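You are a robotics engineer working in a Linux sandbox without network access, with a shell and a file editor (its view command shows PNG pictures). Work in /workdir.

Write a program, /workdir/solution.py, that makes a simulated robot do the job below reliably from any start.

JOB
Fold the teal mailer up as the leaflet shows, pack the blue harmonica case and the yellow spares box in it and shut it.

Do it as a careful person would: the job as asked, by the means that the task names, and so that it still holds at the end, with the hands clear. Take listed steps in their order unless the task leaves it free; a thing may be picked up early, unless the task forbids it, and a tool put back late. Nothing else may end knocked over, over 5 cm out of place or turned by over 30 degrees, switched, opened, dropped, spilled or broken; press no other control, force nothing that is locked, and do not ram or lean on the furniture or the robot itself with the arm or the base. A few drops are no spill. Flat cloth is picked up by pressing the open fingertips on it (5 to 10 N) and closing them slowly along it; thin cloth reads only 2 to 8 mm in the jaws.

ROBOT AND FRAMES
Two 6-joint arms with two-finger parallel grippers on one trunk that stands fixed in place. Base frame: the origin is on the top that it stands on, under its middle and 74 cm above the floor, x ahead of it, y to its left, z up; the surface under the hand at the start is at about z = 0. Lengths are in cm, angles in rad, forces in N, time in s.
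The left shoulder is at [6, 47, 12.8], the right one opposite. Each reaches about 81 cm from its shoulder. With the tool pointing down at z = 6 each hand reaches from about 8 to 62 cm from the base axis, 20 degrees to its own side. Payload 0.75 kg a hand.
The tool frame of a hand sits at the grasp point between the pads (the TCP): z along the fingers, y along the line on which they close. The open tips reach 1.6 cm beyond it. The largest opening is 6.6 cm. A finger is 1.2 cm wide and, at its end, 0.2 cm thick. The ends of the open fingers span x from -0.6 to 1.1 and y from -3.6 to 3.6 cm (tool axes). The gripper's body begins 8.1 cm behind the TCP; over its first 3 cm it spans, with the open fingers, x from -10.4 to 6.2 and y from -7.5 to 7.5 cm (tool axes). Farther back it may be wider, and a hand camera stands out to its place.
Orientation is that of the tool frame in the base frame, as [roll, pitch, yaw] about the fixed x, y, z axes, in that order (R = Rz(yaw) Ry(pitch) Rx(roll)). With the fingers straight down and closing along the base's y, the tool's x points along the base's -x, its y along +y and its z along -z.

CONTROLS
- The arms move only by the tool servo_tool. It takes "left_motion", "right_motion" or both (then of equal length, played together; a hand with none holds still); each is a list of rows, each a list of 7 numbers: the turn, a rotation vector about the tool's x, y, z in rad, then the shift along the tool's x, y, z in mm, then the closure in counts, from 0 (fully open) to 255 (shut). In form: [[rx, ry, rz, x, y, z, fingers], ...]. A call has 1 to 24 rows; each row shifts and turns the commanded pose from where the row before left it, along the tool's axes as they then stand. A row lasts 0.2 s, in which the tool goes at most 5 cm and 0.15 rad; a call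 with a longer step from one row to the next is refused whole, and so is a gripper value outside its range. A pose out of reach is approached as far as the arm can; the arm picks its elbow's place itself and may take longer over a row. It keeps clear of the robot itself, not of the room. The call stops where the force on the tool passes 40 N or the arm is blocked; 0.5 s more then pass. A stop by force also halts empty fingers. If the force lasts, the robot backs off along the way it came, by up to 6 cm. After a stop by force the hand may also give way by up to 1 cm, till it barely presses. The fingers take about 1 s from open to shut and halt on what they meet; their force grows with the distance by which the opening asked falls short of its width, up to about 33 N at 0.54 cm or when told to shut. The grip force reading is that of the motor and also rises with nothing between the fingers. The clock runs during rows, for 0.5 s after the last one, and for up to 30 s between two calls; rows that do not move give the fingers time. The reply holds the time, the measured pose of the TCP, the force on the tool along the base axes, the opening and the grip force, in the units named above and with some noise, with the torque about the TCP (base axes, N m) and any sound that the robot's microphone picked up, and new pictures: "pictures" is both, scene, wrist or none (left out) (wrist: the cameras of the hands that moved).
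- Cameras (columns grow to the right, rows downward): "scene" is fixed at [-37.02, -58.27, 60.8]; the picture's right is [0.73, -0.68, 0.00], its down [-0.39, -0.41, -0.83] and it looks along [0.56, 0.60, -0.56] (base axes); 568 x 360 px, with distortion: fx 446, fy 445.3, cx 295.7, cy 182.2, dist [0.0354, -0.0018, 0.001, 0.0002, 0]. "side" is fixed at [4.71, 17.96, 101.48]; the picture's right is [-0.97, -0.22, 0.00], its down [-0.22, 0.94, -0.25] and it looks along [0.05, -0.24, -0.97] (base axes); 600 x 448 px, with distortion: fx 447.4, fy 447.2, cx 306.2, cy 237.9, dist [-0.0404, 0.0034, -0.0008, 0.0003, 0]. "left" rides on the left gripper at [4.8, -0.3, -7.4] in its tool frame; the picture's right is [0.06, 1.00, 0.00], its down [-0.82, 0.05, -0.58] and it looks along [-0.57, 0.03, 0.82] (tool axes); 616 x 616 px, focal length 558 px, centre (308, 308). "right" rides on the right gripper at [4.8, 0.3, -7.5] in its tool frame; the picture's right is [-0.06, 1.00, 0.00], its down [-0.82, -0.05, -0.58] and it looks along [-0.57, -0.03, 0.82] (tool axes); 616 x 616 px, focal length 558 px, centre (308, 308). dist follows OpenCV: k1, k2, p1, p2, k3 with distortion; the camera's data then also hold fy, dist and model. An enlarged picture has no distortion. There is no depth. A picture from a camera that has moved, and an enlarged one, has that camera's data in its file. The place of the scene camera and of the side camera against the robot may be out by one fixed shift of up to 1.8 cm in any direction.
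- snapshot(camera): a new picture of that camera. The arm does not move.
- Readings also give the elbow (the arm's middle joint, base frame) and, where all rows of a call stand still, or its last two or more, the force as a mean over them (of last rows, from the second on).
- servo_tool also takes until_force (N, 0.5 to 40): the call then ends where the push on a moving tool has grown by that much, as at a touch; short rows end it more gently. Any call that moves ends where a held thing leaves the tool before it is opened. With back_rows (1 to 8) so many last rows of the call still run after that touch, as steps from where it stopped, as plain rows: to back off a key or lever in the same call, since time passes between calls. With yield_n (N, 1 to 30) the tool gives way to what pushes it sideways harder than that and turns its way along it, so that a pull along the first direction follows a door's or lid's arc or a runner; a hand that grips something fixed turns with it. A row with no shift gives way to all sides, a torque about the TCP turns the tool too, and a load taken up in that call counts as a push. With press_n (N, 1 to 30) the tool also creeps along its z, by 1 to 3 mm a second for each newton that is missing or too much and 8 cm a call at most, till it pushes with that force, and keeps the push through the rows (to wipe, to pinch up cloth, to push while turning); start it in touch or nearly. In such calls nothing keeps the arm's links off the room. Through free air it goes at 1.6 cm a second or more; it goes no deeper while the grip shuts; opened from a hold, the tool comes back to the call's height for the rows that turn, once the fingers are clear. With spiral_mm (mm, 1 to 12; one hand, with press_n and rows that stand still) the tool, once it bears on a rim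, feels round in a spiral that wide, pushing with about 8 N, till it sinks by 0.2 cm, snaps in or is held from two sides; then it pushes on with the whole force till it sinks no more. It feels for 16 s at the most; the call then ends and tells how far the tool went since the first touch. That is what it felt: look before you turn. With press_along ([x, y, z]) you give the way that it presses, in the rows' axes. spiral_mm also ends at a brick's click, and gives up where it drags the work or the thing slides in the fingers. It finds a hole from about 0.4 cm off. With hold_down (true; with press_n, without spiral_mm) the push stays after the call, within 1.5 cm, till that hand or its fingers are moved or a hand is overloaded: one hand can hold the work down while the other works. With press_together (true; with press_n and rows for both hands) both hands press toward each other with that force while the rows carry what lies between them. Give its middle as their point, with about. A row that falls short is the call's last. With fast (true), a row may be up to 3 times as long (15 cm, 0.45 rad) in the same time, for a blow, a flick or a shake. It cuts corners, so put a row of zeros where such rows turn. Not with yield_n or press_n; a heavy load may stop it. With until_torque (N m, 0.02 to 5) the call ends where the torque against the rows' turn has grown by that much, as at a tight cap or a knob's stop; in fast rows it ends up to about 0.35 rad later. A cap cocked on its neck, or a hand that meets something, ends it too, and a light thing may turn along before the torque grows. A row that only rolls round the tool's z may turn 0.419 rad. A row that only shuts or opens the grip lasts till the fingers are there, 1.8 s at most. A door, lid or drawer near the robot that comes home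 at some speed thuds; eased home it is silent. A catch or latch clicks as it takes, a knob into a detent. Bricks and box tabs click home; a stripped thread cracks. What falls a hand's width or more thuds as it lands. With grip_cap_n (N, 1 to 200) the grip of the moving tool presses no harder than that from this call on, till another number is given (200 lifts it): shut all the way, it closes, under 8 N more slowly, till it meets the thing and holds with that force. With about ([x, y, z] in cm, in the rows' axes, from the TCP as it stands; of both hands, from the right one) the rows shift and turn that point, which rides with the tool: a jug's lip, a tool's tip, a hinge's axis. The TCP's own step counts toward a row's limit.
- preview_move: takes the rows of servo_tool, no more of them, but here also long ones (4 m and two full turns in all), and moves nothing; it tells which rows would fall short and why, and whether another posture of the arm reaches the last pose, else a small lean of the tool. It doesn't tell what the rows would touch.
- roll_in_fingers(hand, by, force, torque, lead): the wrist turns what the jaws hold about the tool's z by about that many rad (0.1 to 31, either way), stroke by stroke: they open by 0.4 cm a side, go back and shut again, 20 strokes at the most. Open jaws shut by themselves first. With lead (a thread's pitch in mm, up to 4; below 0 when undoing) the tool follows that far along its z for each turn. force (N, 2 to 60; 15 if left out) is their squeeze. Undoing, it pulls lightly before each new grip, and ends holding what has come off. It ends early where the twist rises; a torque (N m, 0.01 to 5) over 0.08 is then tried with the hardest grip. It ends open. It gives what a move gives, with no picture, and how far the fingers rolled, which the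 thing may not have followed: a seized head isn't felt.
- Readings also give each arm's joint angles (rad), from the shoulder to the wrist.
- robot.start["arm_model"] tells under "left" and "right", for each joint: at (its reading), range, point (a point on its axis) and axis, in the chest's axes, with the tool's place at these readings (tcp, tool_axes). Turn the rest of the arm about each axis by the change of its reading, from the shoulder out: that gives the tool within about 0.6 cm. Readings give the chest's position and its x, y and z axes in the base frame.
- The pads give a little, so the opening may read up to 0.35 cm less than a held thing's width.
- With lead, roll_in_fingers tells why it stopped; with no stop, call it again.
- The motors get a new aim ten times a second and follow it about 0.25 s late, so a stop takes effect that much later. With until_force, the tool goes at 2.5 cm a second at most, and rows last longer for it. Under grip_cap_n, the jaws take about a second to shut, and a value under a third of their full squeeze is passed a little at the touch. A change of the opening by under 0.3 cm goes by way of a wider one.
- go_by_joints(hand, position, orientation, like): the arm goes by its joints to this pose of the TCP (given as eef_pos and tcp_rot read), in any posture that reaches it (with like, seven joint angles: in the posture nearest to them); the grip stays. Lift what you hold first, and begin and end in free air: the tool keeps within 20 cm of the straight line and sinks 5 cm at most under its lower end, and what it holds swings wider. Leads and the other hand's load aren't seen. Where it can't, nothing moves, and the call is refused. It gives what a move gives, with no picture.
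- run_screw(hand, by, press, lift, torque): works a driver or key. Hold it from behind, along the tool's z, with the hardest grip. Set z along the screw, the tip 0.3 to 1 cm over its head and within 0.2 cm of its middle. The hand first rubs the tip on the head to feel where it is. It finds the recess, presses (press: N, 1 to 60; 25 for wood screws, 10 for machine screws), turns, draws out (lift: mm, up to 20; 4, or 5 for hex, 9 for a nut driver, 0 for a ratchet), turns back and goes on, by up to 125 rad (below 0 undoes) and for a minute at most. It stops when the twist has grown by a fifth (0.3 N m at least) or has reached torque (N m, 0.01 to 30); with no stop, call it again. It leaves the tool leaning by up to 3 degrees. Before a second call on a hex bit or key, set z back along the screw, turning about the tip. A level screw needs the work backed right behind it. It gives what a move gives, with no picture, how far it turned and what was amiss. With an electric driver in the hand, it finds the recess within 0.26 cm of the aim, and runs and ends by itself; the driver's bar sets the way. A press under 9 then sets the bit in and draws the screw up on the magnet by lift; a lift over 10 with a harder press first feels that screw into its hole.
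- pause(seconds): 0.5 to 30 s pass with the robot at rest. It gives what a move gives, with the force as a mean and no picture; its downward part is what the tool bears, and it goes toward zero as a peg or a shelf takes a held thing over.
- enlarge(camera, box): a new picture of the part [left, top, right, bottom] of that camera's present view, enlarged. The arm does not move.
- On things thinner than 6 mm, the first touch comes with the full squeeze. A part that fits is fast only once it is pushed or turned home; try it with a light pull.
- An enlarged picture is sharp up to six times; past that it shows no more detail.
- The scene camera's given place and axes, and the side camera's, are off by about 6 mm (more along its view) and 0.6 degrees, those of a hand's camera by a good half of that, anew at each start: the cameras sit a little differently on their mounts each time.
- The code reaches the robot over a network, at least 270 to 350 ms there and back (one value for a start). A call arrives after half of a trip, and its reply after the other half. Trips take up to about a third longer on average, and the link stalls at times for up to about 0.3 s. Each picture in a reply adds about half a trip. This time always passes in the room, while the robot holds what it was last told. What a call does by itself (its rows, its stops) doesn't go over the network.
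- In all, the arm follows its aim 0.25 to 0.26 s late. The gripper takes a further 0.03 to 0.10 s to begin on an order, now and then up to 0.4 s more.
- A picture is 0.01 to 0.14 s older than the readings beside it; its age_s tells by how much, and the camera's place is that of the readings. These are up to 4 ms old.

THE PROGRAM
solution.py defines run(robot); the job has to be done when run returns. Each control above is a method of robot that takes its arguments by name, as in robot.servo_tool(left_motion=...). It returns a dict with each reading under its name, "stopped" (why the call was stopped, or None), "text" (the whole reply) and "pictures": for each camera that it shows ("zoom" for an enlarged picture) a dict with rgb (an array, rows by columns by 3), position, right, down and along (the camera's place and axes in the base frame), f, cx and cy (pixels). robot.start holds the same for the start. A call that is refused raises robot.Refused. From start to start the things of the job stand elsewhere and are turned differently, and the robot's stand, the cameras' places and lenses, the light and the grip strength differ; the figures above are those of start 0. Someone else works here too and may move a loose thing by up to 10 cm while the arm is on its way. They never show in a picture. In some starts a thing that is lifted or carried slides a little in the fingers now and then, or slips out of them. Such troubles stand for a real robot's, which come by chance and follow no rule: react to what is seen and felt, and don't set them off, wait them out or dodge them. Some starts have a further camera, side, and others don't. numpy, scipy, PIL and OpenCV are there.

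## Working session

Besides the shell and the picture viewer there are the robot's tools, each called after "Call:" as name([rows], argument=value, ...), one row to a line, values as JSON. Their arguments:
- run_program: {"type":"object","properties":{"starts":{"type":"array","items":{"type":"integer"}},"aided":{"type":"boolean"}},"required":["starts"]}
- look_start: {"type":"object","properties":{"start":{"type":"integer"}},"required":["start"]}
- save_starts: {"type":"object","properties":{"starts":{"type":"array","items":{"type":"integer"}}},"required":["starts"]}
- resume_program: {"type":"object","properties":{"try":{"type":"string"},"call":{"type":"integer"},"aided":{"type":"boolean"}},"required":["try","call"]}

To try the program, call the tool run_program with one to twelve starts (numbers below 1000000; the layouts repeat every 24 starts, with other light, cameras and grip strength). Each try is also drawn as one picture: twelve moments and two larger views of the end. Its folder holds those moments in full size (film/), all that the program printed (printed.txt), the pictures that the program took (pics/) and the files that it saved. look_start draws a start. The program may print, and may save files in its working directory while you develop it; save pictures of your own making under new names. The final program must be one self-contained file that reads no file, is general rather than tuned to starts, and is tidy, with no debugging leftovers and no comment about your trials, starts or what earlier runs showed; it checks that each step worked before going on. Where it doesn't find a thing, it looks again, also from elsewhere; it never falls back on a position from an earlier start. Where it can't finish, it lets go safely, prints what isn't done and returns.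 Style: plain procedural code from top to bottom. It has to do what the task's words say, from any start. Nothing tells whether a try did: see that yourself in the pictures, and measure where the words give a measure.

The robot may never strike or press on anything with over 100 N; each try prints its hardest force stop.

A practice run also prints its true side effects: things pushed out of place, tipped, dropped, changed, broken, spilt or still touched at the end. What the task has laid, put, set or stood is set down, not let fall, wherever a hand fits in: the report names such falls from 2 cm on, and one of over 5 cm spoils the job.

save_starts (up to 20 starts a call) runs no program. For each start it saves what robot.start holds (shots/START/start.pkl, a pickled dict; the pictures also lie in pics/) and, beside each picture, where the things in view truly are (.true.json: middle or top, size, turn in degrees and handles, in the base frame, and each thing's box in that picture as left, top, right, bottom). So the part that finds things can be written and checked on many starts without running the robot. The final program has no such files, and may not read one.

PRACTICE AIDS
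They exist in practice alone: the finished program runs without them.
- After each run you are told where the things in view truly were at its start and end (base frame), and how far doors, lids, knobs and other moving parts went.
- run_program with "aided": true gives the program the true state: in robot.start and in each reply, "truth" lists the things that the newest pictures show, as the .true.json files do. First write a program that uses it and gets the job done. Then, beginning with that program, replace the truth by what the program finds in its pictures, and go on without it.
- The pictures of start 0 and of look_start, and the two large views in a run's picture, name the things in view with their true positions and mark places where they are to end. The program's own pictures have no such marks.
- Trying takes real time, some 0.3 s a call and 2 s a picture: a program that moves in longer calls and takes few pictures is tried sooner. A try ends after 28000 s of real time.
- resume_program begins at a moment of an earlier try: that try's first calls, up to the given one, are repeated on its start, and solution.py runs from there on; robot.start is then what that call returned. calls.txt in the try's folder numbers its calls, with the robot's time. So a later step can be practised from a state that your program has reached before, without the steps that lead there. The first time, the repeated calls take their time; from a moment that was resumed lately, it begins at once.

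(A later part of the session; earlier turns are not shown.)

Call:
run_program(starts=[9,2,6,22,13,19], aided=true)

```text
start 9: the program ran to its end; ended at 908 s after 437 calls; force stops 1, the hardest at 40 N; side effects: none; picture: runs/046_start9/film.png
truly, at the start (base frame, cm): teal mailer middle [12.3, -14.1, 0.2], turned -93.0 degrees; blue harmonica case middle [12.8, 26.3, 1.8], turned -109.0 degrees; teal mailer inside top [12.7, -14.2, 0.3], turned -93.0 degrees; yellow spares box middle [6.0, 28.7, 1.3], turned -109.0 degrees; teal mailer left lid wing middle [31.2, -3.1, 0.2], turned to 0.0 degrees (shut 90.0, open 0.0); teal mailer lid middle [30.7, -15.0, 0.2], turned to -0.0 degrees (shut 90.0, open 0.0); teal mailer tuck flap middle [39.5, -15.5, 0.2], turned to -0.0 degrees (shut 90.0, open 0.0); teal mailer left back ear middle [22.0, -2.1, 0.2], turned to 0.0 degrees (shut 90.0, open 0.0); mailer leaflet middle [55.9, -16.1, 13.3], turned -106.0 degrees; teal mailer back wall middle [21.6, -14.6, 0.2], turned to -0.0 degrees (shut 90.0, open 0.0); teal mailer right lid wing middle [30.1, -26.9, 0.2], turned to 0.0 degrees (shut 90.0, open 0.0); teal mailer left outer wall middle [13.0, -0.2, 0.2], turned to -0.0 degrees (shut 90.0, open 0.0); teal mailer right back ear middle [20.8, -27.1, 0.2], turned to 0.0 degrees (shut 90.0, open 0.0); teal mailer left wall top middle [13.2, 3.8, 0.2], turned to 0.0 degrees (shut 90.0, open 0.0); teal mailer left inner wall middle [13.4, 7.7, 0.2], turned to 0.0 degrees (shut 90.0, open 0.0); red patch lead middle [41.2, 24.2, 0.3]
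truly, at the end (base frame, cm): teal mailer middle [25.7, -3.3, 0.2], turned -98.0 degrees; blue harmonica case middle [24.3, -3.1, 1.7], turned 82.0 degrees; teal mailer inside top [26.1, -3.3, 0.3], turned -98.0 degrees; yellow spares box middle [28.8, -3.1, 1.2], turned -99.0 degrees; teal mailer left wall top middle [27.0, 6.7, 7.5], turned to 80.7 degrees (shut 90.0, open 0.0); teal mailer left lid wing middle [26.4, 6.0, 7.4], turned to 88.7 degrees (shut 90.0, open 0.0); teal mailer left outer wall middle [27.1, 7.0, 3.8], turned to 89.7 degrees (shut 90.0, open 0.0); teal mailer left front ear middle [23.5, 7.1, 3.9], turned to 89.5 degrees (shut 90.0, open 0.0); teal mailer left inner wall middle [27.0, 6.3, 4.0], turned to 98.6 degrees (shut 90.0, open 0.0); teal mailer left back ear middle [30.1, 6.2, 3.6], turned to 89.5 degrees (shut 90.0, open 0.0); teal mailer tuck flap middle [18.6, -2.3, 14.0], turned to -5.0 degrees (shut 90.0, open 0.0); teal mailer lid middle [26.3, -3.4, 9.9], turned to 63.1 degrees (shut 90.0, open 0.0); trackball ball middle [25.6, -55.0, 3.1], turned 108.0 degrees; red patch lead middle [41.2, 24.2, 0.3]; small white dish middle [25.6, -55.0, 1.0], turned -72.0 degrees; teal mailer right wall top middle [24.3, -13.2, 7.5], turned to 80.4 degrees (shut 90.0, open 0.0)
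truly, parts that move: teal mailer left lid wing turns from 90 (shut) to 0 (open) degrees: 0 at the start, -8.2 to 107.2 on the way, 88.7 at the end; teal mailer lid turns from 90 (shut) to 0 (open) degrees: -0 at the start, -1.6 to 91.8 on the way, 63.1 at the end; teal mailer tuck flap turns from 90 (shut) to 0 (open) degrees: -0 at the start, -37.9 to 104.5 on the way, -5 at the end; teal mailer left back ear turns from 90 (shut) to 0 (open) degrees: 0 at the start, -42.7 to 142.6 on the way, 89.5 at the end; teal mailer back wall turns from 90 (shut) to 0 (open) degrees: -0 at the start, -0 to 148.9 on the way, 90.8 at the end; teal mailer right lid wing turns from 90 (shut) to 0 (open) degrees: 0 at the start, -1.6 to 105.9 on the way, 88.7 at the end; teal mailer left outer wall turns from 90 (shut) to 0 (open) degrees: -0 at the start, -0.2 to 90.3 on the way, 89.7 at the end; teal mailer right back ear turns from 90 (shut) to 0 (open) degrees: 0 at the start, -30 to 144.5 on the way, 89.5 at the end

start 2: the program ran to its end; ended at 896 s after 434 calls; force stops 0; side effects: none; picture: runs/046_start2/film.png
truly, at the start (base frame, cm): teal mailer middle [5.2, -18.7, 0.2], turned -89.0 degrees; blue harmonica case middle [18.2, 23.7, 1.8], turned -1.0 degrees; teal mailer inside top [5.6, -18.7, 0.3], turned -89.0 degrees; yellow spares box middle [18.0, 16.5, 1.3], turned -1.0 degrees; teal mailer left lid wing middle [23.5, -6.7, 0.2], turned to 0.0 degrees (shut 90.0, open 0.0); red patch lead middle [41.2, 24.2, 0.3]; goods tray middle [18.1, 20.1, 0.6], turned -91.0 degrees; red plug middle [50.9, 21.8, 0.6], turned -90.0 degrees; teal mailer tuck flap middle [32.4, -18.5, 0.2], turned to -0.0 degrees (shut 90.0, open 0.0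); teal mailer lid middle [23.7, -18.6, 0.2], turned to -0.0 degrees (shut 90.0, open 0.0); teal mailer right lid wing middle [23.7, -30.5, 0.2], turned to 0.0 degrees (shut 90.0, open 0.0); teal mailer left back ear middle [14.3, -6.1, 0.2], turned to 0.0 degrees (shut 90.0, open 0.0); red plug middle [50.9, 26.4, 0.6], turned -90.0 degrees; teal mailer back wall middle [14.5, -18.6, 0.2], turned to -0.0 degrees (shut 90.0, open 0.0); mailer leaflet middle [55.6, -17.2, 13.3], turned -79.0 degrees; teal mailer right back ear middle [14.5, -31.2, 0.2], turned to 0.0 degrees (shut 90.0, open 0.0)
truly, at the end (base frame, cm): teal mailer middle [25.6, -2.9, 0.2], turned -96.0 degrees; blue harmonica case middle [24.0, -2.1, 1.7], turned -96.0 degrees; teal mailer inside top [26.0, -2.9, 0.3], turned -96.0 degrees; yellow spares box middle [29.0, -3.3, 1.2], turned 82.0 degrees; teal mailer left wall top middle [26.7, 7.1, 7.5], turned to 81.8 degrees (shut 90.0, open 0.0); teal mailer left lid wing middle [26.1, 6.4, 7.5], turned to 88.7 degrees (shut 90.0, open 0.0); teal mailer left outer wall middle [26.8, 7.4, 3.8], turned to 89.7 degrees (shut 90.0, open 0.0); teal mailer left front ear middle [23.2, 7.5, 3.9], turned to 89.9 degrees (shut 90.0, open 0.0); teal mailer left inner wall middle [26.7, 6.7, 4.0], turned to 97.6 degrees (shut 90.0, open 0.0); teal mailer left back ear middle [29.8, 6.8, 3.6], turned to 89.5 degrees (shut 90.0, open 0.0); goods tray middle [18.1, 20.1, 0.6], turned -91.0 degrees; teal mailer tuck flap middle [18.6, -2.1, 14.2], turned to -4.7 degrees (shut 90.0, open 0.0); teal mailer lid middle [26.3, -2.9, 10.0], turned to 62.1 degrees (shut 90.0, open 0.0); red patch lead middle [41.2, 24.2, 0.3]; trackball ball middle [43.5, -45.7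, 3.1], turned 86.0 degrees; small white dish middle [43.5, -45.7, 1.0], turned -94.0 degrees
truly, parts that move: teal mailer left lid wing turns from 90 (shut) to 0 (open) degrees: 0 at the start, -6.8 to 107 on the way, 88.7 at the end; teal mailer tuck flap turns from 90 (shut) to 0 (open) degrees: -0 at the start, -34.2 to 103.3 on the way, -4.7 at the end; teal mailer lid turns from 90 (shut) to 0 (open) degrees: -0 at the start, -1.5 to 91.4 on the way, 62.1 at the end; teal mailer right lid wing turns from 90 (shut) to 0 (open) degrees: 0 at the start, -1.5 to 107.6 on the way, 88.7 at the end; teal mailer left back ear turns from 90 (shut) to 0 (open) degrees: 0 at the start, -46.3 to 144 on the way, 89.5 at the end; teal mailer back wall turns from 90 (shut) to 0 (open) degrees: -0 at the start, -0 to 151.7 on the way, 90.9 at the end; teal mailer right back ear turns from 90 (shut) to 0 (open) degrees: 0 at the start, -42.6 to 152.1 on the way, 89.5 at the end; teal mailer left inner wall turns from 90 (shut) to 0 (open) degrees: 0 at the start, 0 to 109.5 on the way, 97.6 at the end

start 6: the program ran to its end; ended at 152 s after 87 calls; force stops 0; side effects: harp mailer is still touched; harp mailer back is still touched; picture: runs/046_start6/film.png
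truly, at the start (base frame, cm): teal mailer middle [12.6, -20.5, 0.2], turned -127.0 degrees; blue harmonica case middle [8.1, 26.2, 1.8], turned -1.0 degrees; teal mailer inside top [12.9, -20.8, 0.3], turned -127.0 degrees; yellow spares box middle [7.9, 19.0, 1.3], turned -1.0 degrees; teal mailer left inner wall middle [25.8, -3.1, 0.2], turned to 0.0 degrees (shut 90.0, open 0.0); teal mailer left wall top middle [23.4, -6.2, 0.2], turned to 0.0 degrees (shut 90.0, open 0.0); teal mailer left outer wall middle [21.0, -9.4, 0.2], turned to -0.0 degrees (shut 90.0, open 0.0); teal mailer left front ear middle [12.8, -5.0, 0.2], turned to -0.0 degrees (shut 90.0, open 0.0); teal mailer left back ear middle [27.4, -16.1, 0.2], turned to 0.0 degrees (shut 90.0, open 0.0); teal mailer left lid wing middle [34.4, -22.1, 0.2], turned to 0.0 degrees (shut 90.0, open 0.0); teal mailer lid middle [27.2, -31.7, 0.2], turned to -0.0 degrees (shut 90.0, open 0.0); teal mailer tuck flap middle [34.2, -37.0, 0.2], turned to -0.0 degrees (shut 90.0, open 0.0); teal mailer back wall middle [20.0, -26.1, 0.2], turned to -0.0 degrees (shut 90.0, open 0.0); mailer leaflet middle [55.6, -11.4, 13.3], turned -94.0 degrees; red patch lead middle [41.2, 24.2, 0.3]; teal mailer right lid wing middle [20.0, -41.1, 0.2], turned to 0.0 degrees (shut 90.0, open 0.0)
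truly, at the end (base frame, cm): teal mailer middle [9.9, -11.8, 0.2], turned -118.0 degrees; blue harmonica case middle [8.1, 26.2, 1.8], turned -1.0 degrees; teal mailer inside top [10.3, -12.0, 0.3], turned -118.0 degrees; yellow spares box middle [7.9, 19.0, 1.3], turned -1.0 degrees; teal mailer back wall middle [18.2, -16.1, 0.2], turned to -0.0 degrees (shut 90.0, open 0.0); teal mailer right back ear middle [12.2, -27.2, 0.2], turned to 0.5 degrees (shut 90.0, open 0.0); teal mailer lid middle [26.3, -20.4, 0.2], turned to 0.0 degrees (shut 90.0, open 0.0); teal mailer left back ear middle [23.8, -5.0, 0.2], turned to 0.3 degrees (shut 90.0, open 0.0); teal mailer right outer wall middle [3.4, -24.2, 0.2], turned to 0.0 degrees (shut 90.0, open 0.0); teal mailer right lid wing middle [20.7, -30.9, 0.2], turned to 0.3 degrees (shut 90.0, open 0.0); teal mailer front wall middle [1.7, -7.5, 0.2], turned to 0.0 degrees (shut 90.0, open 0.0); teal mailer left outer wall middle [16.4, 0.6, 0.2], turned to 0.0 degrees (shut 90.0, open 0.0); teal mailer left lid wing middle [31.7, -9.8, 0.2], turned to 0.2 degrees (shut 90.0, open 0.0); teal mailer right wall top middle [1.6, -27.8, 0.2], turned to 0.0 degrees (shut 90.0, open 0.0); teal mailer tuck flap middle [34.0, -24.4, 0.2], turned to 0.0 degrees (shut 90.0, open 0.0); teal mailer right front ear middle [-4.0, -18.7, 0.2], turned to 0.1 degrees (shut 90.0, open 0.0)
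truly, parts that move: teal mailer left inner wall turns from 90 (shut) to 0 (open) degrees: 0 at the start, 0 to 0 on the way, 0 at the end; teal mailer left wall top turns from 90 (shut) to 0 (open) degrees: 0 at the start, 0 to 0 on the way, -0 at the end; teal mailer left outer wall turns from 90 (shut) to 0 (open) degrees: -0 at the start, -0 to -0 on the way, 0 at the end; teal mailer left front ear turns from 90 (shut) to 0 (open) degrees: -0 at the start, -0 to -0 on the way, -0 at the end; teal mailer left back ear turns from 90 (shut) to 0 (open) degrees: 0 at the start, 0 to 0.3 on the way, 0.3 at the end; teal mailer left lid wing turns from 90 (shut) to 0 (open) degrees: 0 at the start, 0 to 0.2 on the way, 0.2 at the end; teal mailer lid turns from 90 (shut) to 0 (open) degrees: -0 at the start, -0 to -0 on the way, 0 at the end; teal mailer tuck flap turns from 90 (shut) to 0 (open) degrees: -0 at the start, -0 to -0 on the way, 0 at the end

start 22: the program ran to its end; ended at 157 s after 93 calls; force stops 0; side effects: harp mailer back is still touched; picture: runs/046_start22/film.png
truly, at the start (base frame, cm): teal mailer middle [2.3, -19.6, 0.2], turned -67.0 degrees; blue harmonica case middle [6.5, 27.7, 1.8], turned -61.0 degrees; teal mailer inside top [2.7, -19.5, 0.3], turned -67.0 degrees; yellow spares box middle [0.1, 24.3, 1.3], turned -61.0 degrees; red t-shirt middle [34.7, 43.3, 4.8], its own corners (two of the hem, then the upper outer ends) [[34.0, 52.7, 0.7], [36.7, 42.3, 0.6], [21.8, 51.3, 1.6], [40.7, 50.2, 0.5]], the middle of its top edge [31.5, 32.2, 0.8], 12% lying open; white tub middle [32.5, 42.5, 4.3], turned -90.0 degrees; blue plug middle [45.9, -52.8, 0.6], turned -90.0 degrees; blue patch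 lead middle [36.2, -55.1, 0.3]; blue plug middle [45.9, -57.4, 0.6], turned -90.0 degrees; trackball ball middle [22.4, -55.5, 3.1], turned 96.0 degrees; small white dish middle [22.4, -55.5, 1.0], turned -84.0 degrees; red plug middle [45.9, 26.4, 0.6], turned -90.0 degrees; red patch lead middle [36.2, 24.2, 0.3]; green t-shirt middle [31.9, -73.9, 5.0], its own corners (two of the hem, then the upper outer ends) [[27.6, -83.7, 0.6], [29.5, -80.5, 0.5], [35.9, -83.5, 3.4], [34.4, -83.5, 0.8]], the middle of its top edge [34.0, -68.0, 8.3], 13% lying open; red plug middle [45.9, 21.8, 0.6], turned -90.0 degrees; white tub middle [32.5, -73.5, 4.3], turned -90.0 degrees
truly, at the end (base frame, cm): teal mailer middle [9.4, -19.6, 0.2], turned -73.0 degrees; blue harmonica case middle [6.5, 27.7, 1.8], turned -61.0 degrees; teal mailer inside top [9.8, -19.5, 0.3], turned -73.0 degrees; yellow spares box middle [0.1, 24.3, 1.3], turned -61.0 degrees; teal mailer back wall middle [18.3, -16.9, 0.2], turned to -0.0 degrees (shut 90.0, open 0.0); teal mailer lid middle [27.1, -14.3, 0.2], turned to 0.0 degrees (shut 90.0, open 0.0); teal mailer left back ear middle [14.6, -5.0, 0.2], turned to 0.3 degrees (shut 90.0, open 0.0); teal mailer right back ear middle [21.8, -29.0, 0.2], turned to 0.4 degrees (shut 90.0, open 0.0); teal mailer left lid wing middle [23.6, -2.9, 0.2], turned to 0.5 degrees (shut 90.0, open 0.0); teal mailer left outer wall middle [5.4, -6.2, 0.2], turned to 0.0 degrees (shut 90.0, open 0.0); teal mailer right lid wing middle [30.5, -25.8, 0.2], turned to 0.5 degrees (shut 90.0, open 0.0); teal mailer right outer wall middle [13.4, -33.0, 0.2], turned to 0.0 degrees (shut 90.0, open 0.0); teal mailer front wall middle [0.5, -22.3, 0.2], turned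 to 0.0 degrees (shut 90.0, open 0.0); teal mailer left wall top middle [4.3, -2.4, 0.2], turned to -0.0 degrees (shut 90.0, open 0.0); teal mailer tuck flap middle [35.5, -11.8, 0.2], turned to -0.0 degrees (shut 90.0, open 0.0); teal mailer right wall top middle [14.6, -36.8, 0.2], turned to -0.0 degrees (shut 90.0, open 0.0)
truly, parts that move: teal mailer left lid wing turns from 90 (shut) to 0 (open) degrees: 0 at the start, 0 to 0.5 on the way, 0.5 at the end; teal mailer right lid wing turns from 90 (shut) to 0 (open) degrees: 0 at the start, 0 to 0.6 on the way, 0.5 at the end; teal mailer right back ear turns from 90 (shut) to 0 (open) degrees: 0 at the start, 0 to 0.4 on the way, 0.4 at the end; teal mailer right inner wall turns from 90 (shut) to 0 (open) degrees: 0 at the start, 0 to 0 on the way, 0 at the end; teal mailer right wall top turns from 90 (shut) to 0 (open) degrees: 0 at the start, 0 to 0 on the way, -0 at the end; teal mailer right outer wall turns from 90 (shut) to 0 (open) degrees: -0 at the start, -0 to -0 on the way, 0 at the end; teal mailer back wall turns from 90 (shut) to 0 (open) degrees: -0 at the start, -0 to -0 on the way, -0 at the end; teal mailer front wall turns from 90 (shut) to 0 (open) degrees: 0 at the start, 0 to 0 on the way, 0 at the end

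start 13: the program ran to its end; ended at 170 s after 96 calls; force stops 1, the hardest at 40 N; side effects: harp mailer back is still touched; picture: runs/046_start13/film.png
truly, at the start (base frame, cm): teal mailer middle [7.2, -17.5, 0.2], turned -111.0 degrees; blue harmonica case middle [12.1, 22.8, 1.8], turned -104.0 degrees; teal mailer inside top [7.5, -17.6, 0.3], turned -111.0 degrees; yellow spares box middle [5.1, 24.6, 1.3], turned -104.0 degrees; mailer leaflet middle [54.2, -3.6, 13.3], turned -73.0 degrees; teal mailer left lid wing middle [28.6, -12.9, 0.2], turned to 0.0 degrees (shut 90.0, open 0.0); teal mailer lid middle [24.4, -24.0, 0.2], turned to -0.0 degrees (shut 90.0, open 0.0); teal mailer tuck flap middle [32.6, -27.1, 0.2], turned to -0.0 degrees (shut 90.0, open 0.0); red patch lead middle [41.2, 24.2, 0.3]; teal mailer left back ear middle [20.2, -9.0, 0.2], turned to 0.0 degrees (shut 90.0, open 0.0); teal mailer left inner wall middle [14.9, 3.0, 0.2], turned to 0.0 degrees (shut 90.0, open 0.0); teal mailer back wall middle [15.9, -20.8, 0.2], turned to -0.0 degrees (shut 90.0, open 0.0); teal mailer left wall top middle [13.5, -0.7, 0.2], turned to 0.0 degrees (shut 90.0, open 0.0); teal mailer left outer wall middle [12.1, -4.4, 0.2], turned to -0.0 degrees (shut 90.0, open 0.0); teal mailer right lid wing middle [20.1, -35.2, 0.2], turned to 0.0 degrees (shut 90.0, open 0.0); teal mailer right back ear middle [11.3, -32.4, 0.2], turned to 0.0 degrees (shut 90.0, open 0.0)
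truly, at the end (base frame, cm): teal mailer middle [8.6, -13.5, 0.2], turned -107.0 degrees; blue harmonica case middle [12.1, 24.3, 1.8], turned -102.0 degrees; teal mailer inside top [9.0, -13.6, 0.3], turned -107.0 degrees; yellow spares box middle [5.1, 25.8, 1.3], turned -102.0 degrees; teal mailer back wall middle [17.5, -16.1, 0.2], turned to -0.0 degrees (shut 90.0, open 0.0); teal mailer lid middle [26.2, -18.8, 0.2], turned to 0.1 degrees (shut 90.0, open 0.0); teal mailer right back ear middle [13.8, -28.1, 0.2], turned to 0.3 degrees (shut 90.0, open 0.0); teal mailer left back ear middle [20.9, -4.1, 0.2], turned to 0.3 degrees (shut 90.0, open 0.0); teal mailer right outer wall middle [4.6, -26.9, 0.2], turned to 0.0 degrees (shut 90.0, open 0.0); teal mailer right lid wing middle [22.8, -30.2, 0.2], turned to 0.4 degrees (shut 90.0, open 0.0); teal mailer front wall middle [-0.3, -10.8, 0.2], turned to -0.0 degrees (shut 90.0, open 0.0); teal mailer left outer wall middle [12.6, 0.0, 0.2], turned to 0.0 degrees (shut 90.0, open 0.0); teal mailer left lid wing middle [29.6, -7.3, 0.2], turned to 0.3 degrees (shut 90.0, open 0.0); teal mailer right wall top middle [3.4, -30.7, 0.2], turned to -0.0 degrees (shut 90.0, open 0.0); teal mailer tuck flap middle [34.7, -21.3, 0.2], turned to -0.0 degrees (shut 90.0, open 0.0); teal mailer right front ear middle [-3.8, -22.8, 0.2], turned to 0.1 degrees (shut 90.0, open 0.0)
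truly, parts that move: teal mailer left lid wing turns from 90 (shut) to 0 (open) degrees: 0 at the start, 0 to 0.3 on the way, 0.3 at the end; teal mailer lid turns from 90 (shut) to 0 (open) degrees: -0 at the start, -0 to 0.1 on the way, 0.1 at the end; teal mailer tuck flap turns from 90 (shut) to 0 (open) degrees: -0 at the start, -0 to -0 on the way, -0 at the end; teal mailer left back ear turns from 90 (shut) to 0 (open) degrees: 0 at the start, 0 to 0.3 on the way, 0.3 at the end; teal mailer left inner wall turns from 90 (shut) to 0 (open) degrees: 0 at the start, 0 to 0 on the way, 0 at the end; teal mailer back wall turns from 90 (shut) to 0 (open) degrees: -0 at the start, -0 to 0.1 on the way, -0 at the end; teal mailer left wall top turns from 90 (shut) to 0 (open) degrees: 0 at the start, 0 to 0.1 on the way, 0.1 at the end; teal mailer left outer wall turns from 90 (shut) to 0 (open) degrees: -0 at the start, -0 to 0.2 on the way, 0 at the end

start 19: the program ran to its end; ended at 790 s after 398 calls; force stops 2, the hardest at 40 N; side effects: none; picture: runs/046_start19/film.png
truly, at the start (base frame, cm): teal mailer middle [11.0, -16.4, 0.2], turned -84.0 degrees; blue harmonica case middle [8.4, 33.5, 1.8], turned 5.0 degrees; teal mailer inside top [11.4, -16.4, 0.3], turned -84.0 degrees; yellow spares box middle [9.0, 26.3, 1.3], turned 5.0 degrees; teal mailer tuck flap middle [38.1, -13.7, 0.2], turned to -0.0 degrees (shut 90.0, open 0.0); teal mailer lid middle [29.3, -14.6, 0.2], turned to -0.0 degrees (shut 90.0, open 0.0); teal mailer left lid wing middle [28.1, -2.7, 0.2], turned to 0.0 degrees (shut 90.0, open 0.0); mailer leaflet middle [55.2, -18.7, 13.3], turned -89.0 degrees; teal mailer back wall middle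 [20.3, -15.5, 0.2], turned to -0.0 degrees (shut 90.0, open 0.0); teal mailer right lid wing middle [30.5, -26.5, 0.2], turned to 0.0 degrees (shut 90.0, open 0.0); teal mailer left back ear middle [18.9, -3.1, 0.2], turned to 0.0 degrees (shut 90.0, open 0.0); teal mailer right back ear middle [21.4, -28.0, 0.2], turned to 0.0 degrees (shut 90.0, open 0.0); red patch lead middle [41.2, 24.2, 0.3]; teal mailer left outer wall middle [9.6, -2.5, 0.2], turned to -0.0 degrees (shut 90.0, open 0.0); red t-shirt middle [39.7, 43.3, 4.8], its own corners (two of the hem, then the upper outer ends) [[38.9, 52.7, 0.7], [41.7, 42.3, 0.6], [26.8, 51.3, 1.6], [45.7, 50.3, 0.5]], the middle of its top edge [36.5, 32.2, 0.8], 12% lying open; teal mailer left wall top middle [9.2, 1.5, 0.2], turned to 0.0 degrees (shut 90.0, open 0.0)
truly, at the end (base frame, cm): teal mailer middle [25.1, -2.7, 0.2], turned -89.0 degrees; blue harmonica case middle [8.4, 33.5, 1.8], turned 5.0 degrees; teal mailer inside top [25.5, -2.7, 0.3], turned -89.0 degrees; yellow spares box middle [27.3, -2.6, 1.2], turned 93.0 degrees; goods tray middle [8.7, 29.9, 0.6], turned -85.0 degrees; teal mailer right lid wing middle [31.8, -14.4, 12.9], turned to 0.1 degrees (shut 90.0, open 0.0); teal mailer right wall top middle [25.3, -12.7, 7.5], turned to 80.8 degrees (shut 90.0, open 0.0); teal mailer right outer wall middle [25.3, -13.0, 3.8], turned to 89.7 degrees (shut 90.0, open 0.0); teal mailer right back ear middle [28.6, -12.6, 3.8], turned to 89.5 degrees (shut 90.0, open 0.0); teal mailer right inner wall middle [25.3, -12.3, 4.0], turned to 98.5 degrees (shut 90.0, open 0.0); teal mailer right front ear middle [22.0, -12.7, 3.8], turned to 89.5 degrees (shut 90.0, open 0.0); teal mailer lid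 middle [31.5, -2.5, 12.9], turned to -1.4 degrees (shut 90.0, open 0.0); teal mailer back wall middle [30.9, -2.5, 3.8], turned to 87.1 degrees (shut 90.0, open 0.0); trackball ball middle [29.6, -53.6, 3.1], turned 76.0 degrees; teal mailer front wall middle [19.3, -2.8, 3.8], turned to 87.4 degrees (shut 90.0, open 0.0); small white dish middle [29.6, -53.6, 1.0], turned -104.0 degrees
truly, parts that move: teal mailer tuck flap turns from 90 (shut) to 0 (open) degrees: -0 at the start, -0 to -0 on the way, -0 at the end; teal mailer lid turns from 90 (shut) to 0 (open) degrees: -0 at the start, -1.8 to 0.5 on the way, -1.4 at the end; teal mailer left lid wing turns from 90 (shut) to 0 (open) degrees: 0 at the start, 0 to 3.4 on the way, 1.1 at the end; teal mailer back wall turns from 90 (shut) to 0 (open) degrees: -0 at the start, -0 to 151 on the way, 87.1 at the end; teal mailer right lid wing turns from 90 (shut) to 0 (open) degrees: 0 at the start, 0 to 0.1 on the way, 0.1 at the end; teal mailer left back ear turns from 90 (shut) to 0 (open) degrees: 0 at the start, -44.3 to 140.4 on the way, 89.5 at the end; teal mailer right back ear turns from 90 (shut) to 0 (open) degrees: 0 at the start, -40.1 to 145.3 on the way, 89.5 at the end; teal mailer left outer wall turns from 90 (shut) to 0 (open) degrees: -0 at the start, -0.1 to 90.8 on the way, 89.7 at the end
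```

```bash
cd /workdir; for s in 22 13; do echo "#### $s"; grep -v '^$' runs/046_start$s/printed.txt | grep -E "slide|SEE|CAL" | cut -c1-170; done; for s in 9 2 19; do echo "## $s"; grep -E "mark|stopped|reach|FAILED" runs/046_start$s/printed.txt | cut -c1-200; done
```

```text
#### 22
SEE21 find_mailer:782 [2.2 -19.7 23.3] d -0.6 0.3 -0.7 err -0.1 -0.1 0.3 fit 930 973
  CAL left [ 0.11 -0.08  0.55 -1.66  1.36  1.31  0.11 -0.24  0.11] [ 0.11  0.02  0.07  0.08 -0.12 -0.18]
  CAL right [ 1.07  0.12 -0.86 -2.32  1.59  0.22 -0.09  0.22 -0.14] [-0.03  0.45  0.59 -0.08  0.07  0.07]
SEE24 square_up/approach:701 [2.1 -19.6 23.2] d -0.0 0.0 -0.1 err -0.2 -0.0 0.2 fit 240 260
51 t=108.2 square_up/slide:801 | r 14.7 -2.9 0.3 e -6 3 -2 F -12 -6 21 w 6.48 >> place:9.3 -19.6 17.0 
SEE32 square_up/slide:803 [9.1 -19.6 16.9] d -0.9 -3.5 20.4 err -0.2 0.0 -0.1 fit 334 353
61 t=120.7 square_up/slide:801 | r 7.8 1.0 0.3 e -1 1 -2 F -5 -10 15 w 6.55 
SEE39 square_up/slide:803 [9.3 -19.6 16.9] d 0.3 -3.5 19.4 err -0.2 0.0 -0.1 fit 337 356
70 t=131.8 square_up/slide:801 | r 7.9 0.9 0.3 e 1 -1 -2 F -0 -5 13 w 6.59 
SEE45 square_up/slide:803 [9.3 -19.6 16.9] d 0.4 -3.5 19.4 err -0.2 0.0 -0.1 fit 337 354
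81 t=145.4 square_up/slide:801 | r 7.7 0.9 0.3 e -0 -0 -2 F 0 -5 13 w 6.59 
SEE53 square_up/slide:803 [9.3 -19.6 16.9] d 0.3 -3.5 19.4 err -0.2 0.0 -0.1 fit 340 360
89 t=155.3 square_up/slide:801 | r 7.7 0.9 0.3 e -0 -1 -2 F -1 -8 7 w 6.59 
SEE58 square_up/slide:803 [9.3 -19.6 16.8] d 0.3 -3.6 19.4 err -0.1 -0.0 -0.2 fit 340 357
FAILED the blank does not slide
    need(np.all(np.abs(KNOWN['place'] - place) < (3, 3, 12)), 'the blank does not slide')
<run_path>.Failed: the blank does not slide
#### 13
SEE21 find_mailer:782 [8.2 -17.5 -21.0] d 2.2 0.3 0.0 err 1.0 0.0 0.0 fit 1234 1313
  CAL left [ 0.44  0.49  0.09 -1.29 -3.65  0.68 -0.04 -0.1   0.05] [ 0.22 -0.03 -0.71 -0.32  0.17  0.07]
  CAL right [ 0.3  -0.27 -0.04 -1.16 -2.54  3.91 -0.07  0.11 -0.11] [-0.18 -0.14  0.02 -0.03 -0.32  0.05]
SEE24 square_up/approach:701 [8.2 -17.5 -21.0] d 0.0 0.0 -0.0 err 1.0 0.0 0.0 fit 378 386
51 t=111.5 square_up/slide:801 | r 7.4 0.5 0.4 e 2 -39 -1 F 5 11 1 w 6.59 >> place:7.4 -16.8 -20.0 stopped in row 3 (right hand): force 40 N
SEE32 square_up/slide:803 [8.5 -16.8 -20.6] d -0.6 -0.5 -23.7 err 1.1 -0.0 -0.6 fit 369 378
61 t=125.2 square_up/slide:801 | r 7.5 3.3 0.4 e 2 -3 -1 F -7 -18 19 w 6.55 >> place:8.6 -13.3 -17.0 yello:5.1 25.7 1.3 -102.0 0.0 blue :12.1 24.2 1.8 -102.0 0.0 
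SEE39 square_up/slide:803 [9.7 -13.2 -17.0] d 0.6 3.2 -20.1 err 1.1 -0.0 0.0 fit 383 393
70 t=137.3 square_up/slide:801 | r 7.6 -1.2 0.4 e 1 1 -1 F 4 13 3 w 6.59 
SEE45 square_up/slide:803 [9.7 -13.3 -16.9] d 0.8 3.7 -19.5 err 1.1 0.0 0.1 fit 380 394
83 t=154.7 square_up/slide:801 | r 7.5 -1.2 0.4 e 1 1 -1 F 4 14 1 w 6.59 
SEE55 square_up/slide:803 [9.6 -13.3 -17.0] d 0.7 3.6 -19.5 err 1.0 0.1 0.0 fit 382 398
92 t=167.0 square_up/slide:801 | r 7.5 -1.2 0.4 e 1 0 -1 F 3 11 5 w 6.59 
SEE61 square_up/slide:803 [9.6 -13.4 -16.9] d 0.7 3.5 -19.5 err 1.0 0.1 0.1 fit 379 394
FAILED the blank does not slide
    need(np.all(np.abs(KNOWN['place'] - place) < (3, 3, 12)), 'the blank does not slide')
<run_path>.Failed: the blank does not slide
## 9
=== mark find_mailer at call 37
=== mark square_up at call 50
=== mark raise_back_wall at call 93
=== mark raise_front_wall at call 126
159 t=343.2 build_left_wall/fold_ears:967 | l -1.5 9.2 2.7 e 18 23 -10 F 3 -13 1 w 0.00 >> LFE:99 place:24.1 -17.3 -2.0 stopped in row 18 (left hand): force 40 N
=== mark build_left_wall at call 200
=== mark build_right_wall at call 268
=== mark pack_goods at call 337
=== mark crease_lid_flaps at call 401
=== mark lead_wings_in at call 418
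FAILED the lid does not stay shut
## 2
=== mark find_mailer at call 39
=== mark square_up at call 56
=== mark raise_back_wall at call 97
=== mark raise_front_wall at call 131
=== mark build_left_wall at call 196
=== mark build_right_wall at call 268
=== mark pack_goods at call 334
=== mark crease_lid_flaps at call 397
=== mark lead_wings_in at call 414
FAILED the lid does not stay shut
## 19
=== mark find_mailer at call 39
=== mark square_up at call 52
=== mark raise_back_wall at call 92
=== mark raise_front_wall at call 128
154 t=326.0 build_left_wall/fold_ears:967 | l -1.6 9.1 2.6 e 17 22 -11 F 4 -13 -2 w 0.00 >> LFE:97 place:23.3 -17.4 -1.0 stopped in row 19 (left hand): force 40 N
157 t=332.6 build_left_wall/fold_ears:969 | l -1.7 9.1 2.4 e 9 -32 -6 F 1 -9 4 w 0.00 stopped in row 3 (left hand): force 40 N
=== mark build_left_wall at call 206
263 t=572.2 build_right_wall/roll_side:1027 | r -1.2 -7.7 5.1 e 1 10 24 F 5 9 3 w 5.80 >> RT:78 stopped in row 2 (right hand): the held thing left the tool; the commanded pose is now the measured one
=== mark build_right_wall at call 278
322 t=669.5 pick_goods/travel:466 | l -15.2 35.9 8.3 e 5 -6 17 F 7 -8 3 w 6.59 left hand out of reach, approached as far as the arm can: row 12 (row 12: the arm would meet the robot's body; short by 1
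325 t=673.1 pick_goods/travel:466 | l -15.1 35.9 8.2 e 6 -6 16 F 6 -5 4 w 6.59 left hand out of reach, approached as far as the arm can: row 1 (row 1: the arm would meet the robot's body; short by 2.1
332 t=679.1 pack_goods/pick_goods:1136 | l -15.1 35.9 8.1 e 7 -6 66 F 3 -2 2 w 6.01 left hand out of reach, approached as far as the arm can: row 1 (row 1: the arm would meet the robot's body; short b
334 t=682.0 pack_goods/pick_goods:1138 | l -15.1 35.8 7.8 e 7 -7 62 F 1 -2 7 w 0.00 left hand out of reach, approached as far as the arm can: row 1 (row 1: the arm would meet the robot's body; short b
343 t=704.9 pick_goods/travel:466 | l -15.1 35.9 8.2 e 6 -7 16 F 7 -9 3 w 6.59 left hand out of reach, approached as far as the arm can: row 12 (row 12: the arm would meet the robot's body; short by 1
346 t=708.6 pick_goods/travel:466 | l -15.0 35.9 8.1 e 7 -6 15 F 6 -6 4 w 6.59 left hand out of reach, approached as far as the arm can: row 1 (row 1: the arm would meet the robot's body; short by 2.1
353 t=714.7 pack_goods/pick_goods:1136 | l -15.0 35.9 8.1 e 8 -7 65 F 2 -2 5 w 5.98 left hand out of reach, approached as far as the arm can: row 1 (row 1: the arm would meet the robot's body; short b
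355 t=717.6 pack_goods/pick_goods:1138 | l -15.0 35.8 7.7 e 8 -7 61 F -1 1 7 w 0.00 left hand out of reach, approached as far as the arm can: row 1 (row 1: the arm would meet the robot's body; short b
364 t=740.7 pick_goods/travel:466 | l -15.3 35.9 8.3 e 5 -6 17 F 8 -8 3 w 6.59 left hand out of reach, approached as far as the arm can: row 12 (row 12: the arm would meet the robot's body; short by 1
367 t=744.4 pick_goods/travel:466 | l -15.3 35.9 8.2 e 5 -6 16 F 2 -3 2 w 6.59 left hand out of reach, approached as far as the arm can: row 1 (row 1: the arm would meet the robot's body; short by 2.1
374 t=749.9 pack_goods/pick_goods:1136 | l -15.3 35.8 8.2 e 6 -7 66 F 3 -3 6 w 6.01 left hand out of reach, approached as far as the arm can: row 1 (row 1: the arm would meet the robot's body; short b
376 t=752.7 pack_goods/pick_goods:1138 | l -15.3 35.7 7.6 e 6 -7 60 F 2 2 7 w 0.00 left hand out of reach, approached as far as the arm can: row 1 (row 1: the arm would meet the robot's body; short by
385 t=775.6 pick_goods/travel:466 | l -15.2 35.9 8.2 e 6 -7 16 F 8 -9 3 w 6.59 left hand out of reach, approached as far as the arm can: row 12 (row 12: the arm would meet the robot's body; short by 1
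388 t=779.3 pick_goods/travel:466 | l -15.2 35.8 8.2 e 5 -8 16 F 3 -4 5 w 6.59 left hand out of reach, approached as far as the arm can: row 1 (row 1: the arm would meet the robot's body; short by 2.0
395 t=785.5 pack_goods/pick_goods:1136 | l -15.2 35.8 8.1 e 5 -7 65 F 1 -2 8 w 6.01 left hand out of reach, approached as far as the arm can: row 1 (row 1: the arm would meet the robot's body; short b
397 t=788.3 pack_goods/pick_goods:1138 | l -15.2 35.7 7.5 e 5 -8 59 F 1 -2 6 w 0.00 left hand out of reach, approached as far as the arm can: row 1 (row 1: the arm would meet the robot's body; short b
FAILED the blue harmonica case does not get into the mailer
```

```bash
cd /workdir && cat > seg.sh <<'E'
#!/bin/bash
# usage: seg.sh run from to -> log between those call numbers, without quiet travels and settles
awk -v a=$2 -v b=$3 '/^[0-9]+ /{n=$1} n>=a && n<=b && NF' /workdir/runs/$1/printed.txt | grep -vE "${SKIP:-(/settle|/travel|/bear_down|/anchor):.* w [0-9.]* *$|^[0-9]+ t=[0-9.]+ [^ ]* *$|^  |^Trace|^<run}" | sed -E 's/ t=[0-9.]+//; s/(raise|build)_(back|front|left|right)_wall\///; s/ [a-z_]+\/([a-z_]+:)/ \1/' | cut -c1-${W:-200}
E
chmod +x seg.sh; ./seg.sh 046_start9 93 268; ls runs/046_start9/pics | sed -n '100,106p'
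```

```text
95 pin:796 | l 0.1 13.4 0.7 e 1 -1 2 F -0 2 15 w 6.61 
97 slide:801 | l 0.4 11.3 0.7 e 1 -1 2 F -4 11 24 w 6.61 | r 5.1 -18.5 0.7 e -5 7 2 F -16 11 16 w 0.00 >> place:25.4 -18.6 -1.0 
SEE69 slide:803 [25.0 -18.6 -1.7] d -0.5 1.4 -1.7 err -0.4 0.0 -0.7 fit 270 296
104 pry:821 | r -10.5 8.6 1.7 e -2 0 0 F 0 2 6 w 6.55 
105 pry:823 | r -10.5 8.6 0.7 e -10 -0 1 F -11 -17 13 w 6.61 
106 pry:824 | r -10.9 8.6 0.6 e -8 0 1 F -8 1 17 w 5.38 
107 pry:828 | r -8.7 8.7 5.8 e -9 1 -3 F -6 -2 -8 w 3.56 >> F:49 
108 pry:829 | r -7.7 8.7 6.4 e -2 1 -3 F -1 2 -10 w 6.55 >> F:21 
SEE77 raise_front_wall:929 [24.9 -18.5 -1.6] d -0.0 0.0 0.1 err -0.5 0.1 -0.6 fit 241 272 F=21/21 B=84/85 L=1/-0
115 pin:796 | l 1.1 15.9 0.6 e 1 -1 1 F -1 7 17 w 6.61 
118 raise_front_wall:923 | r -13.7 7.9 0.6 e -2 -1 -1 F -2 2 6 w 0.00 
119 raise_front_wall:925 | r -2.4 8.3 5.0 e -18 3 16 F -3 1 9 w 0.00 >> F:126 
120 raise_front_wall:925 | r -1.2 8.3 3.9 e -6 3 5 F -19 -6 25 w 0.00 >> F:142 LFE:-8 RFE:-7 
122 raise_front_wall:927 | r -8.6 8.1 5.5 e -1 1 -2 F 1 0 4 w 0.00 >> F:88 LFE:-13 RFE:-13 
SEE88 raise_front_wall:929 [25.2 -18.9 -1.3] d 0.2 -0.3 0.4 err -0.4 0.0 -0.3 fit 268 308 F=87/88 B=84/85 L=1/-0 LFE=0/-13 RFE=0/-13
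=== mark raise_front_wall at call 126
129 build_left_wall:1042 | r -5.5 -5.4 5.0 e 1 1 2 F -5 -5 4 w 3.50 
132 build_left_wall:1044 | r -5.7 -5.7 4.6 e -0 -2 0 F 1 -7 14 w 0.20 
135 slide:801 | r -7.7 -3.8 4.6 e 0 -0 0 F -4 -9 2 w 0.20 >> place:23.6 -17.0 0.0 
SEE99 slide:803 [23.1 -16.9 -0.7] d 0.1 0.1 -0.7 err -0.4 -0.1 -0.7 fit 312 371 LFE=0/-13 RFE=0/-13
SEE101 fold_ears:960 [23.1 -16.7 -0.6] d 0.0 0.1 0.1 err -0.4 0.1 -0.6 fit 322 370 F=90/90 B=83/84 L=1/nan LBE=-11/-11 LFE=-10/-13 RFE=0/-13
145 travel:466 | l 8.8 12.8 1.4 e 0 1 -3 F -11 14 3 w 0.00 >> place:23.6 -16.7 0.0 
146 fold_ears:967 | l 3.5 6.9 3.6 e -2 0 -3 F -3 19 1 w 0.00 >> B:77 LBE:142 
148 fold_ears:969 | l 2.7 12.2 2.9 e -2 -2 -2 F 7 -14 -6 w 0.00 >> LBE:82 
150 fold_ears:967 | l -3.9 6.8 3.4 e -6 -1 -3 F -5 17 -0 w 0.00 >> LFE:3 place:24.6 -17.8 -10.0 
152 fold_ears:969 | l -2.8 12.3 2.5 e -3 -1 -3 F 0 -6 1 w 0.00 >> LFE:11 
153 travel:466 | l 0.1 22.9 9.2 e 1 -1 2 F 7 -14 -1 w 6.55 >> LFE:2 place:23.8 -16.7 -1.0 
SEE111 fold_ears:960 [23.4 -16.7 -1.2] d 0.3 0.0 -0.6 err -0.4 0.0 -0.2 fit 356 415 F=90/89 B=76/76 L=-0/nan LBE=83/82 LFE=2/2 RFE=0/-13
159 fold_ears:967 | l -1.5 9.2 2.7 e 18 23 -10 F 3 -13 1 w 0.00 >> LFE:99 place:24.1 -17.3 -2.0 stopped in row 18 (left hand): force 40 N
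162 fold_ears:969 | l -2.6 12.1 2.5 e -0 -3 -3 F 4 -10 -2 w 0.00 >> LFE:75 place:23.8 -17.0 0.0 
SEE118 fold_ears:960 [23.5 -16.9 -0.6] d 0.1 -0.2 0.6 err -0.4 0.1 -0.6 fit 348 406 F=90/89 B=76/77 L=0/nan LBE=83/82 LFE=72/75 RFE=0/-13
169 pry:821 | l -3.1 22.9 1.6 e -1 -2 0 F 1 -3 6 w 6.61 
170 pry:823 | l -3.0 22.5 0.5 e 0 3 -1 F -6 19 6 w 6.61 
171 pry:824 | l -3.0 23.0 0.4 e 0 2 -1 F 3 -7 2 w 5.24 
172 pry:828 | l -2.9 20.5 6.0 e 1 1 -1 F -5 16 -2 w 3.36 >> LO:6 LT:18 LI:30 
173 pry:829 | l -3.1 20.1 6.6 e -1 -0 -2 F -5 16 -3 w 6.58 >> LO:10 LT:12 LI:21 
174 pick_up_flap:836 | l -3.0 24.2 3.0 e 0 -1 2 F 2 -2 4 w 6.55 >> LO:-0 LT:5 LI:12 
175 pick_up_flap:839 | l -3.1 20.2 4.7 e -1 0 -2 F 0 3 5 w 3.47 >> LO:8 LT:12 LI:20 
176 pick_up_flap:840 | l -3.1 20.9 4.5 e -1 -4 4 F 5 -16 -1 w 0.22 >> LI:24 
177 lift_side:986 | l -3.0 13.4 12.1 e -0 1 -4 F -6 20 -5 w 0.20 >> LFE:87 LO:68 LT:6 LI:10 place:24.2 -16.7 -1.0 tilt:2.0 0.5 
178 lift_side:989 | l -2.9 19.2 13.9 e 1 -1 -1 F -1 0 -9 w 2.49 >> LFE:83 LO:33 
SEE130 lift_side:991 [23.6 -16.9 -0.9] d 0.1 -0.0 -0.3 err -0.4 -0.1 -0.9 fit 224 290 TILT(1, 0.4) LFE=72/83 LO=32/32 LT=23/6 RFE=0/-13
185 nudge_back_wall:1000 | l 6.1 10.5 11.2 e 4 -0 -4 F 17 -16 -1 w 0.00 >> B:89 LO:28 place:23.9 -16.8 0.0 
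186 nudge_back_wall:1001 | l 10.1 10.5 10.4 e 1 -0 -4 F -17 16 -1 w 0.00 
SEE135 nudge_back_wall:1003 [23.5 -16.8 -0.6] d -0.1 0.1 0.3 err -0.4 -0.0 -0.6 fit 267 364 TILT(1, 0.3) B=86/88 L=2/1 RFE=0/-13
192 roll_side:1025 | l -1.1 9.0 8.8 e 2 16 30 F -6 19 -0 w 6.58 >> B:84 LBE:90 LFE:90 LO:90 LT:31 LI:31 
193 roll_side:1025 | l -0.9 7.4 6.2 e 4 0 4 F -6 25 4 w 6.08 >> LT:63 place:24.1 -17.2 -1.0 tilt:0.0 0.2 
194 roll_side:1027 | l -1.2 8.4 2.6 e 1 -3 -0 F 0 -0 5 w 4.37 >> LT:94 LI:54 
195 roll_side:1028 | l -1.3 9.8 1.9 e -0 -3 5 F 1 -8 -1 w 0.84 >> LT:70 LI:110 
196 roll_side:1031 | l -1.2 9.8 1.8 e 1 -3 9 F 7 -22 8 w 0.87 >> LT:77 LI:103 
197 roll_side:1032 | l -1.2 9.8 1.2 e 1 -2 3 F 6 -18 2 w 5.01 
198 roll_side:1033 | l -1.5 9.9 1.3 e -2 -1 0 F -3 6 -1 w 0.84 >> place:23.9 -16.9 -1.0 
200 build_left_wall:1053 | r -5.5 -7.8 11.7 e 0 0 0 F 1 3 -9 w 3.50 
=== mark build_left_wall at call 200
SEE147 build_right_wall:1057 [23.7 -16.9 -0.9] d 0.2 -0.1 -0.4 err -0.4 -0.0 -0.9 fit 218 261 TILT(0, 0.4) F=90/89 B=83/85 RFE=0/-13
205 slide:801 | l -0.8 23.5 1.2 e -0 -4 -1 F 6 -17 -3 w 0.84 >> place:26.4 -3.2 7.0 
SEE149 slide:803 [26.0 -3.1 6.4] d -0.0 -0.1 0.4 err -0.4 -0.0 -0.6 fit 208 256 RFE=0/-13
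SEE152 fold_ears:960 [26.1 -3.0 6.5] d 0.1 0.1 0.1 err -0.3 -0.0 -0.5 fit 272 344 F=89/89 B=85/85 L=-1/nan RBE=-15/nan RFE=-11/nan
216 travel:466 | r 10.0 -13.3 2.0 e 11 -9 1 F -3 -16 8 w 0.00 >> place:26.4 -2.8 7.0 
218 travel:466 | r 9.5 -13.2 1.6 e 6 -8 -3 F 12 -2 -4 w 0.00 >> RBE:-6 
219 fold_ears:967 | r 3.5 -6.8 3.5 e -1 0 -3 F -5 -11 5 w 0.00 >> RBE:144 heard: click, click
221 fold_ears:969 | r 2.7 -12.3 2.9 e -1 0 -1 F -10 -4 4 w 0.00 >> RBE:83 place:26.7 -2.8 7.0 tilt:1.0 0.5 
223 fold_ears:967 | r -3.1 -6.9 3.4 e 2 -1 -3 F -7 -8 4 w 0.00 >> RFE:143 place:26.4 -3.0 6.0 
224 fold_ears:967 | r -3.2 -6.7 3.4 e 1 1 -2 F -7 -8 5 w 0.00 
226 fold_ears:969 | r -2.5 -12.1 2.7 e 0 3 -1 F 8 8 -9 w 0.00 >> RFE:85 
SEE165 fold_ears:960 [26.1 -3.0 6.1] d 0.1 0.0 -0.4 err -0.3 0.0 0.1 fit 220 321 TILT(1, 0.6) F=88/89 B=85/86 L=-0/nan RBE=87/nan RFE=91/nan
233 pry:821 | r -3.0 -22.9 1.8 e -0 1 1 F 1 -0 7 w 6.55 
234 pry:823 | r -3.0 -22.7 0.6 e -0 -5 -0 F -12 -21 15 w 6.61 
235 pry:824 | r -3.0 -23.0 0.5 e 0 -2 0 F 9 2 -0 w 5.18 
236 pry:828 | r -3.0 -20.5 6.3 e 0 -0 2 F 2 -2 -8 w 2.44 >> RO:6 RT:21 RI:33 
237 pry:829 | r -3.0 -20.0 7.0 e 0 1 2 F 4 3 -7 w 6.61 >> RO:9 RT:13 RI:22 tilt:1.0 0.8 
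238 pick_up_flap:836 | r -2.8 -24.3 2.8 e 2 -1 0 F 2 1 6 w 6.61 >> RO:-0 RT:7 RI:14 
239 pick_up_flap:839 | r -2.9 -20.1 4.9 e 1 1 -0 F 1 -2 8 w 3.50 >> RO:6 RT:12 RI:20 
240 pick_up_flap:840 | r -3.1 -21.0 4.2 e -1 4 1 F 0 10 4 w 0.25 >> RI:27 
241 lift_side:986 | r -2.9 -13.5 12.3 e 1 -1 -2 F -5 -12 -3 w 0.20 >> RO:68 RT:7 RI:10 
242 lift_side:989 | r -2.9 -19.3 14.1 e 1 0 2 F 2 3 -9 w 2.49 >> RO:32 RI:14 
SEE177 lift_side:991 [26.2 -2.7 6.2] d 0.0 0.3 0.1 err -0.2 0.4 0.2 fit 160 262 TILT(2, 1.0) RO=37/32 RT=14/8
247 slide:801 | l 0.9 9.4 1.3 e 1 -3 0 F -8 14 -0 w 0.84 >> place:26.3 -3.4 -9.0 tilt:1.0 0.2 
SEE179 slide:803 [25.9 -3.4 -9.7] d -0.1 -0.4 0.3 err -0.4 -0.0 -0.7 fit 234 302 TILT(1, 0.2)
254 roll_side:1025 | r -1.3 -8.5 8.2 e -0 -11 24 F -6 -11 3 w 6.58 >> RBE:90 RFE:90 RO:90 RT:37 RI:34 
255 roll_side:1025 | r -1.2 -7.5 6.0 e 1 -1 2 F -6 -16 4 w 6.02 >> RT:63 place:26.7 -3.2 -10.0 
256 roll_side:1027 | r -1.3 -8.5 2.8 e 0 1 1 F -6 -11 2 w 4.12 >> RT:97 RI:52 
257 roll_side:1028 | r -1.3 -9.4 2.3 e -0 6 10 F 3 13 11 w 1.76 >> RT:78 RI:92 
258 roll_side:1031 | r -1.3 -9.8 2.1 e 0 2 12 F 3 5 14 w 0.84 >> RT:71 RI:109 
259 roll_side:1032 | r -1.3 -9.9 1.9 e 0 2 10 F 1 3 5 w 4.96 >> RT:77 RI:102 
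260 roll_side:1033 | r -1.2 -9.8 2.1 e 1 2 8 F -5 -10 0 w 0.84 
261 build_right_wall:1063 | l -1.1 9.9 10.0 e 2 -2 -0 F -2 1 -9 w 4.03 >> LI:99 
263 slide:801 | r -1.1 -9.5 2.1 e -1 4 8 F -8 -11 7 w 0.84 >> place:25.3 -2.6 -1.0 
SEE192 slide:803 [25.0 -2.6 -0.9] d 0.5 0.4 -0.9 err -0.3 0.0 0.1 fit 236 304 F=89/89 B=85/86
268 build_right_wall:1066 | r -2.6 -10.5 9.6 e -3 0 -2 F 2 0 -9 w 4.06 
=== mark build_right_wall at call 268
079_scene.png
080_scene.json
080_scene.png
081_scene.json
081_scene.png
082_scene.json
082_scene.png
```

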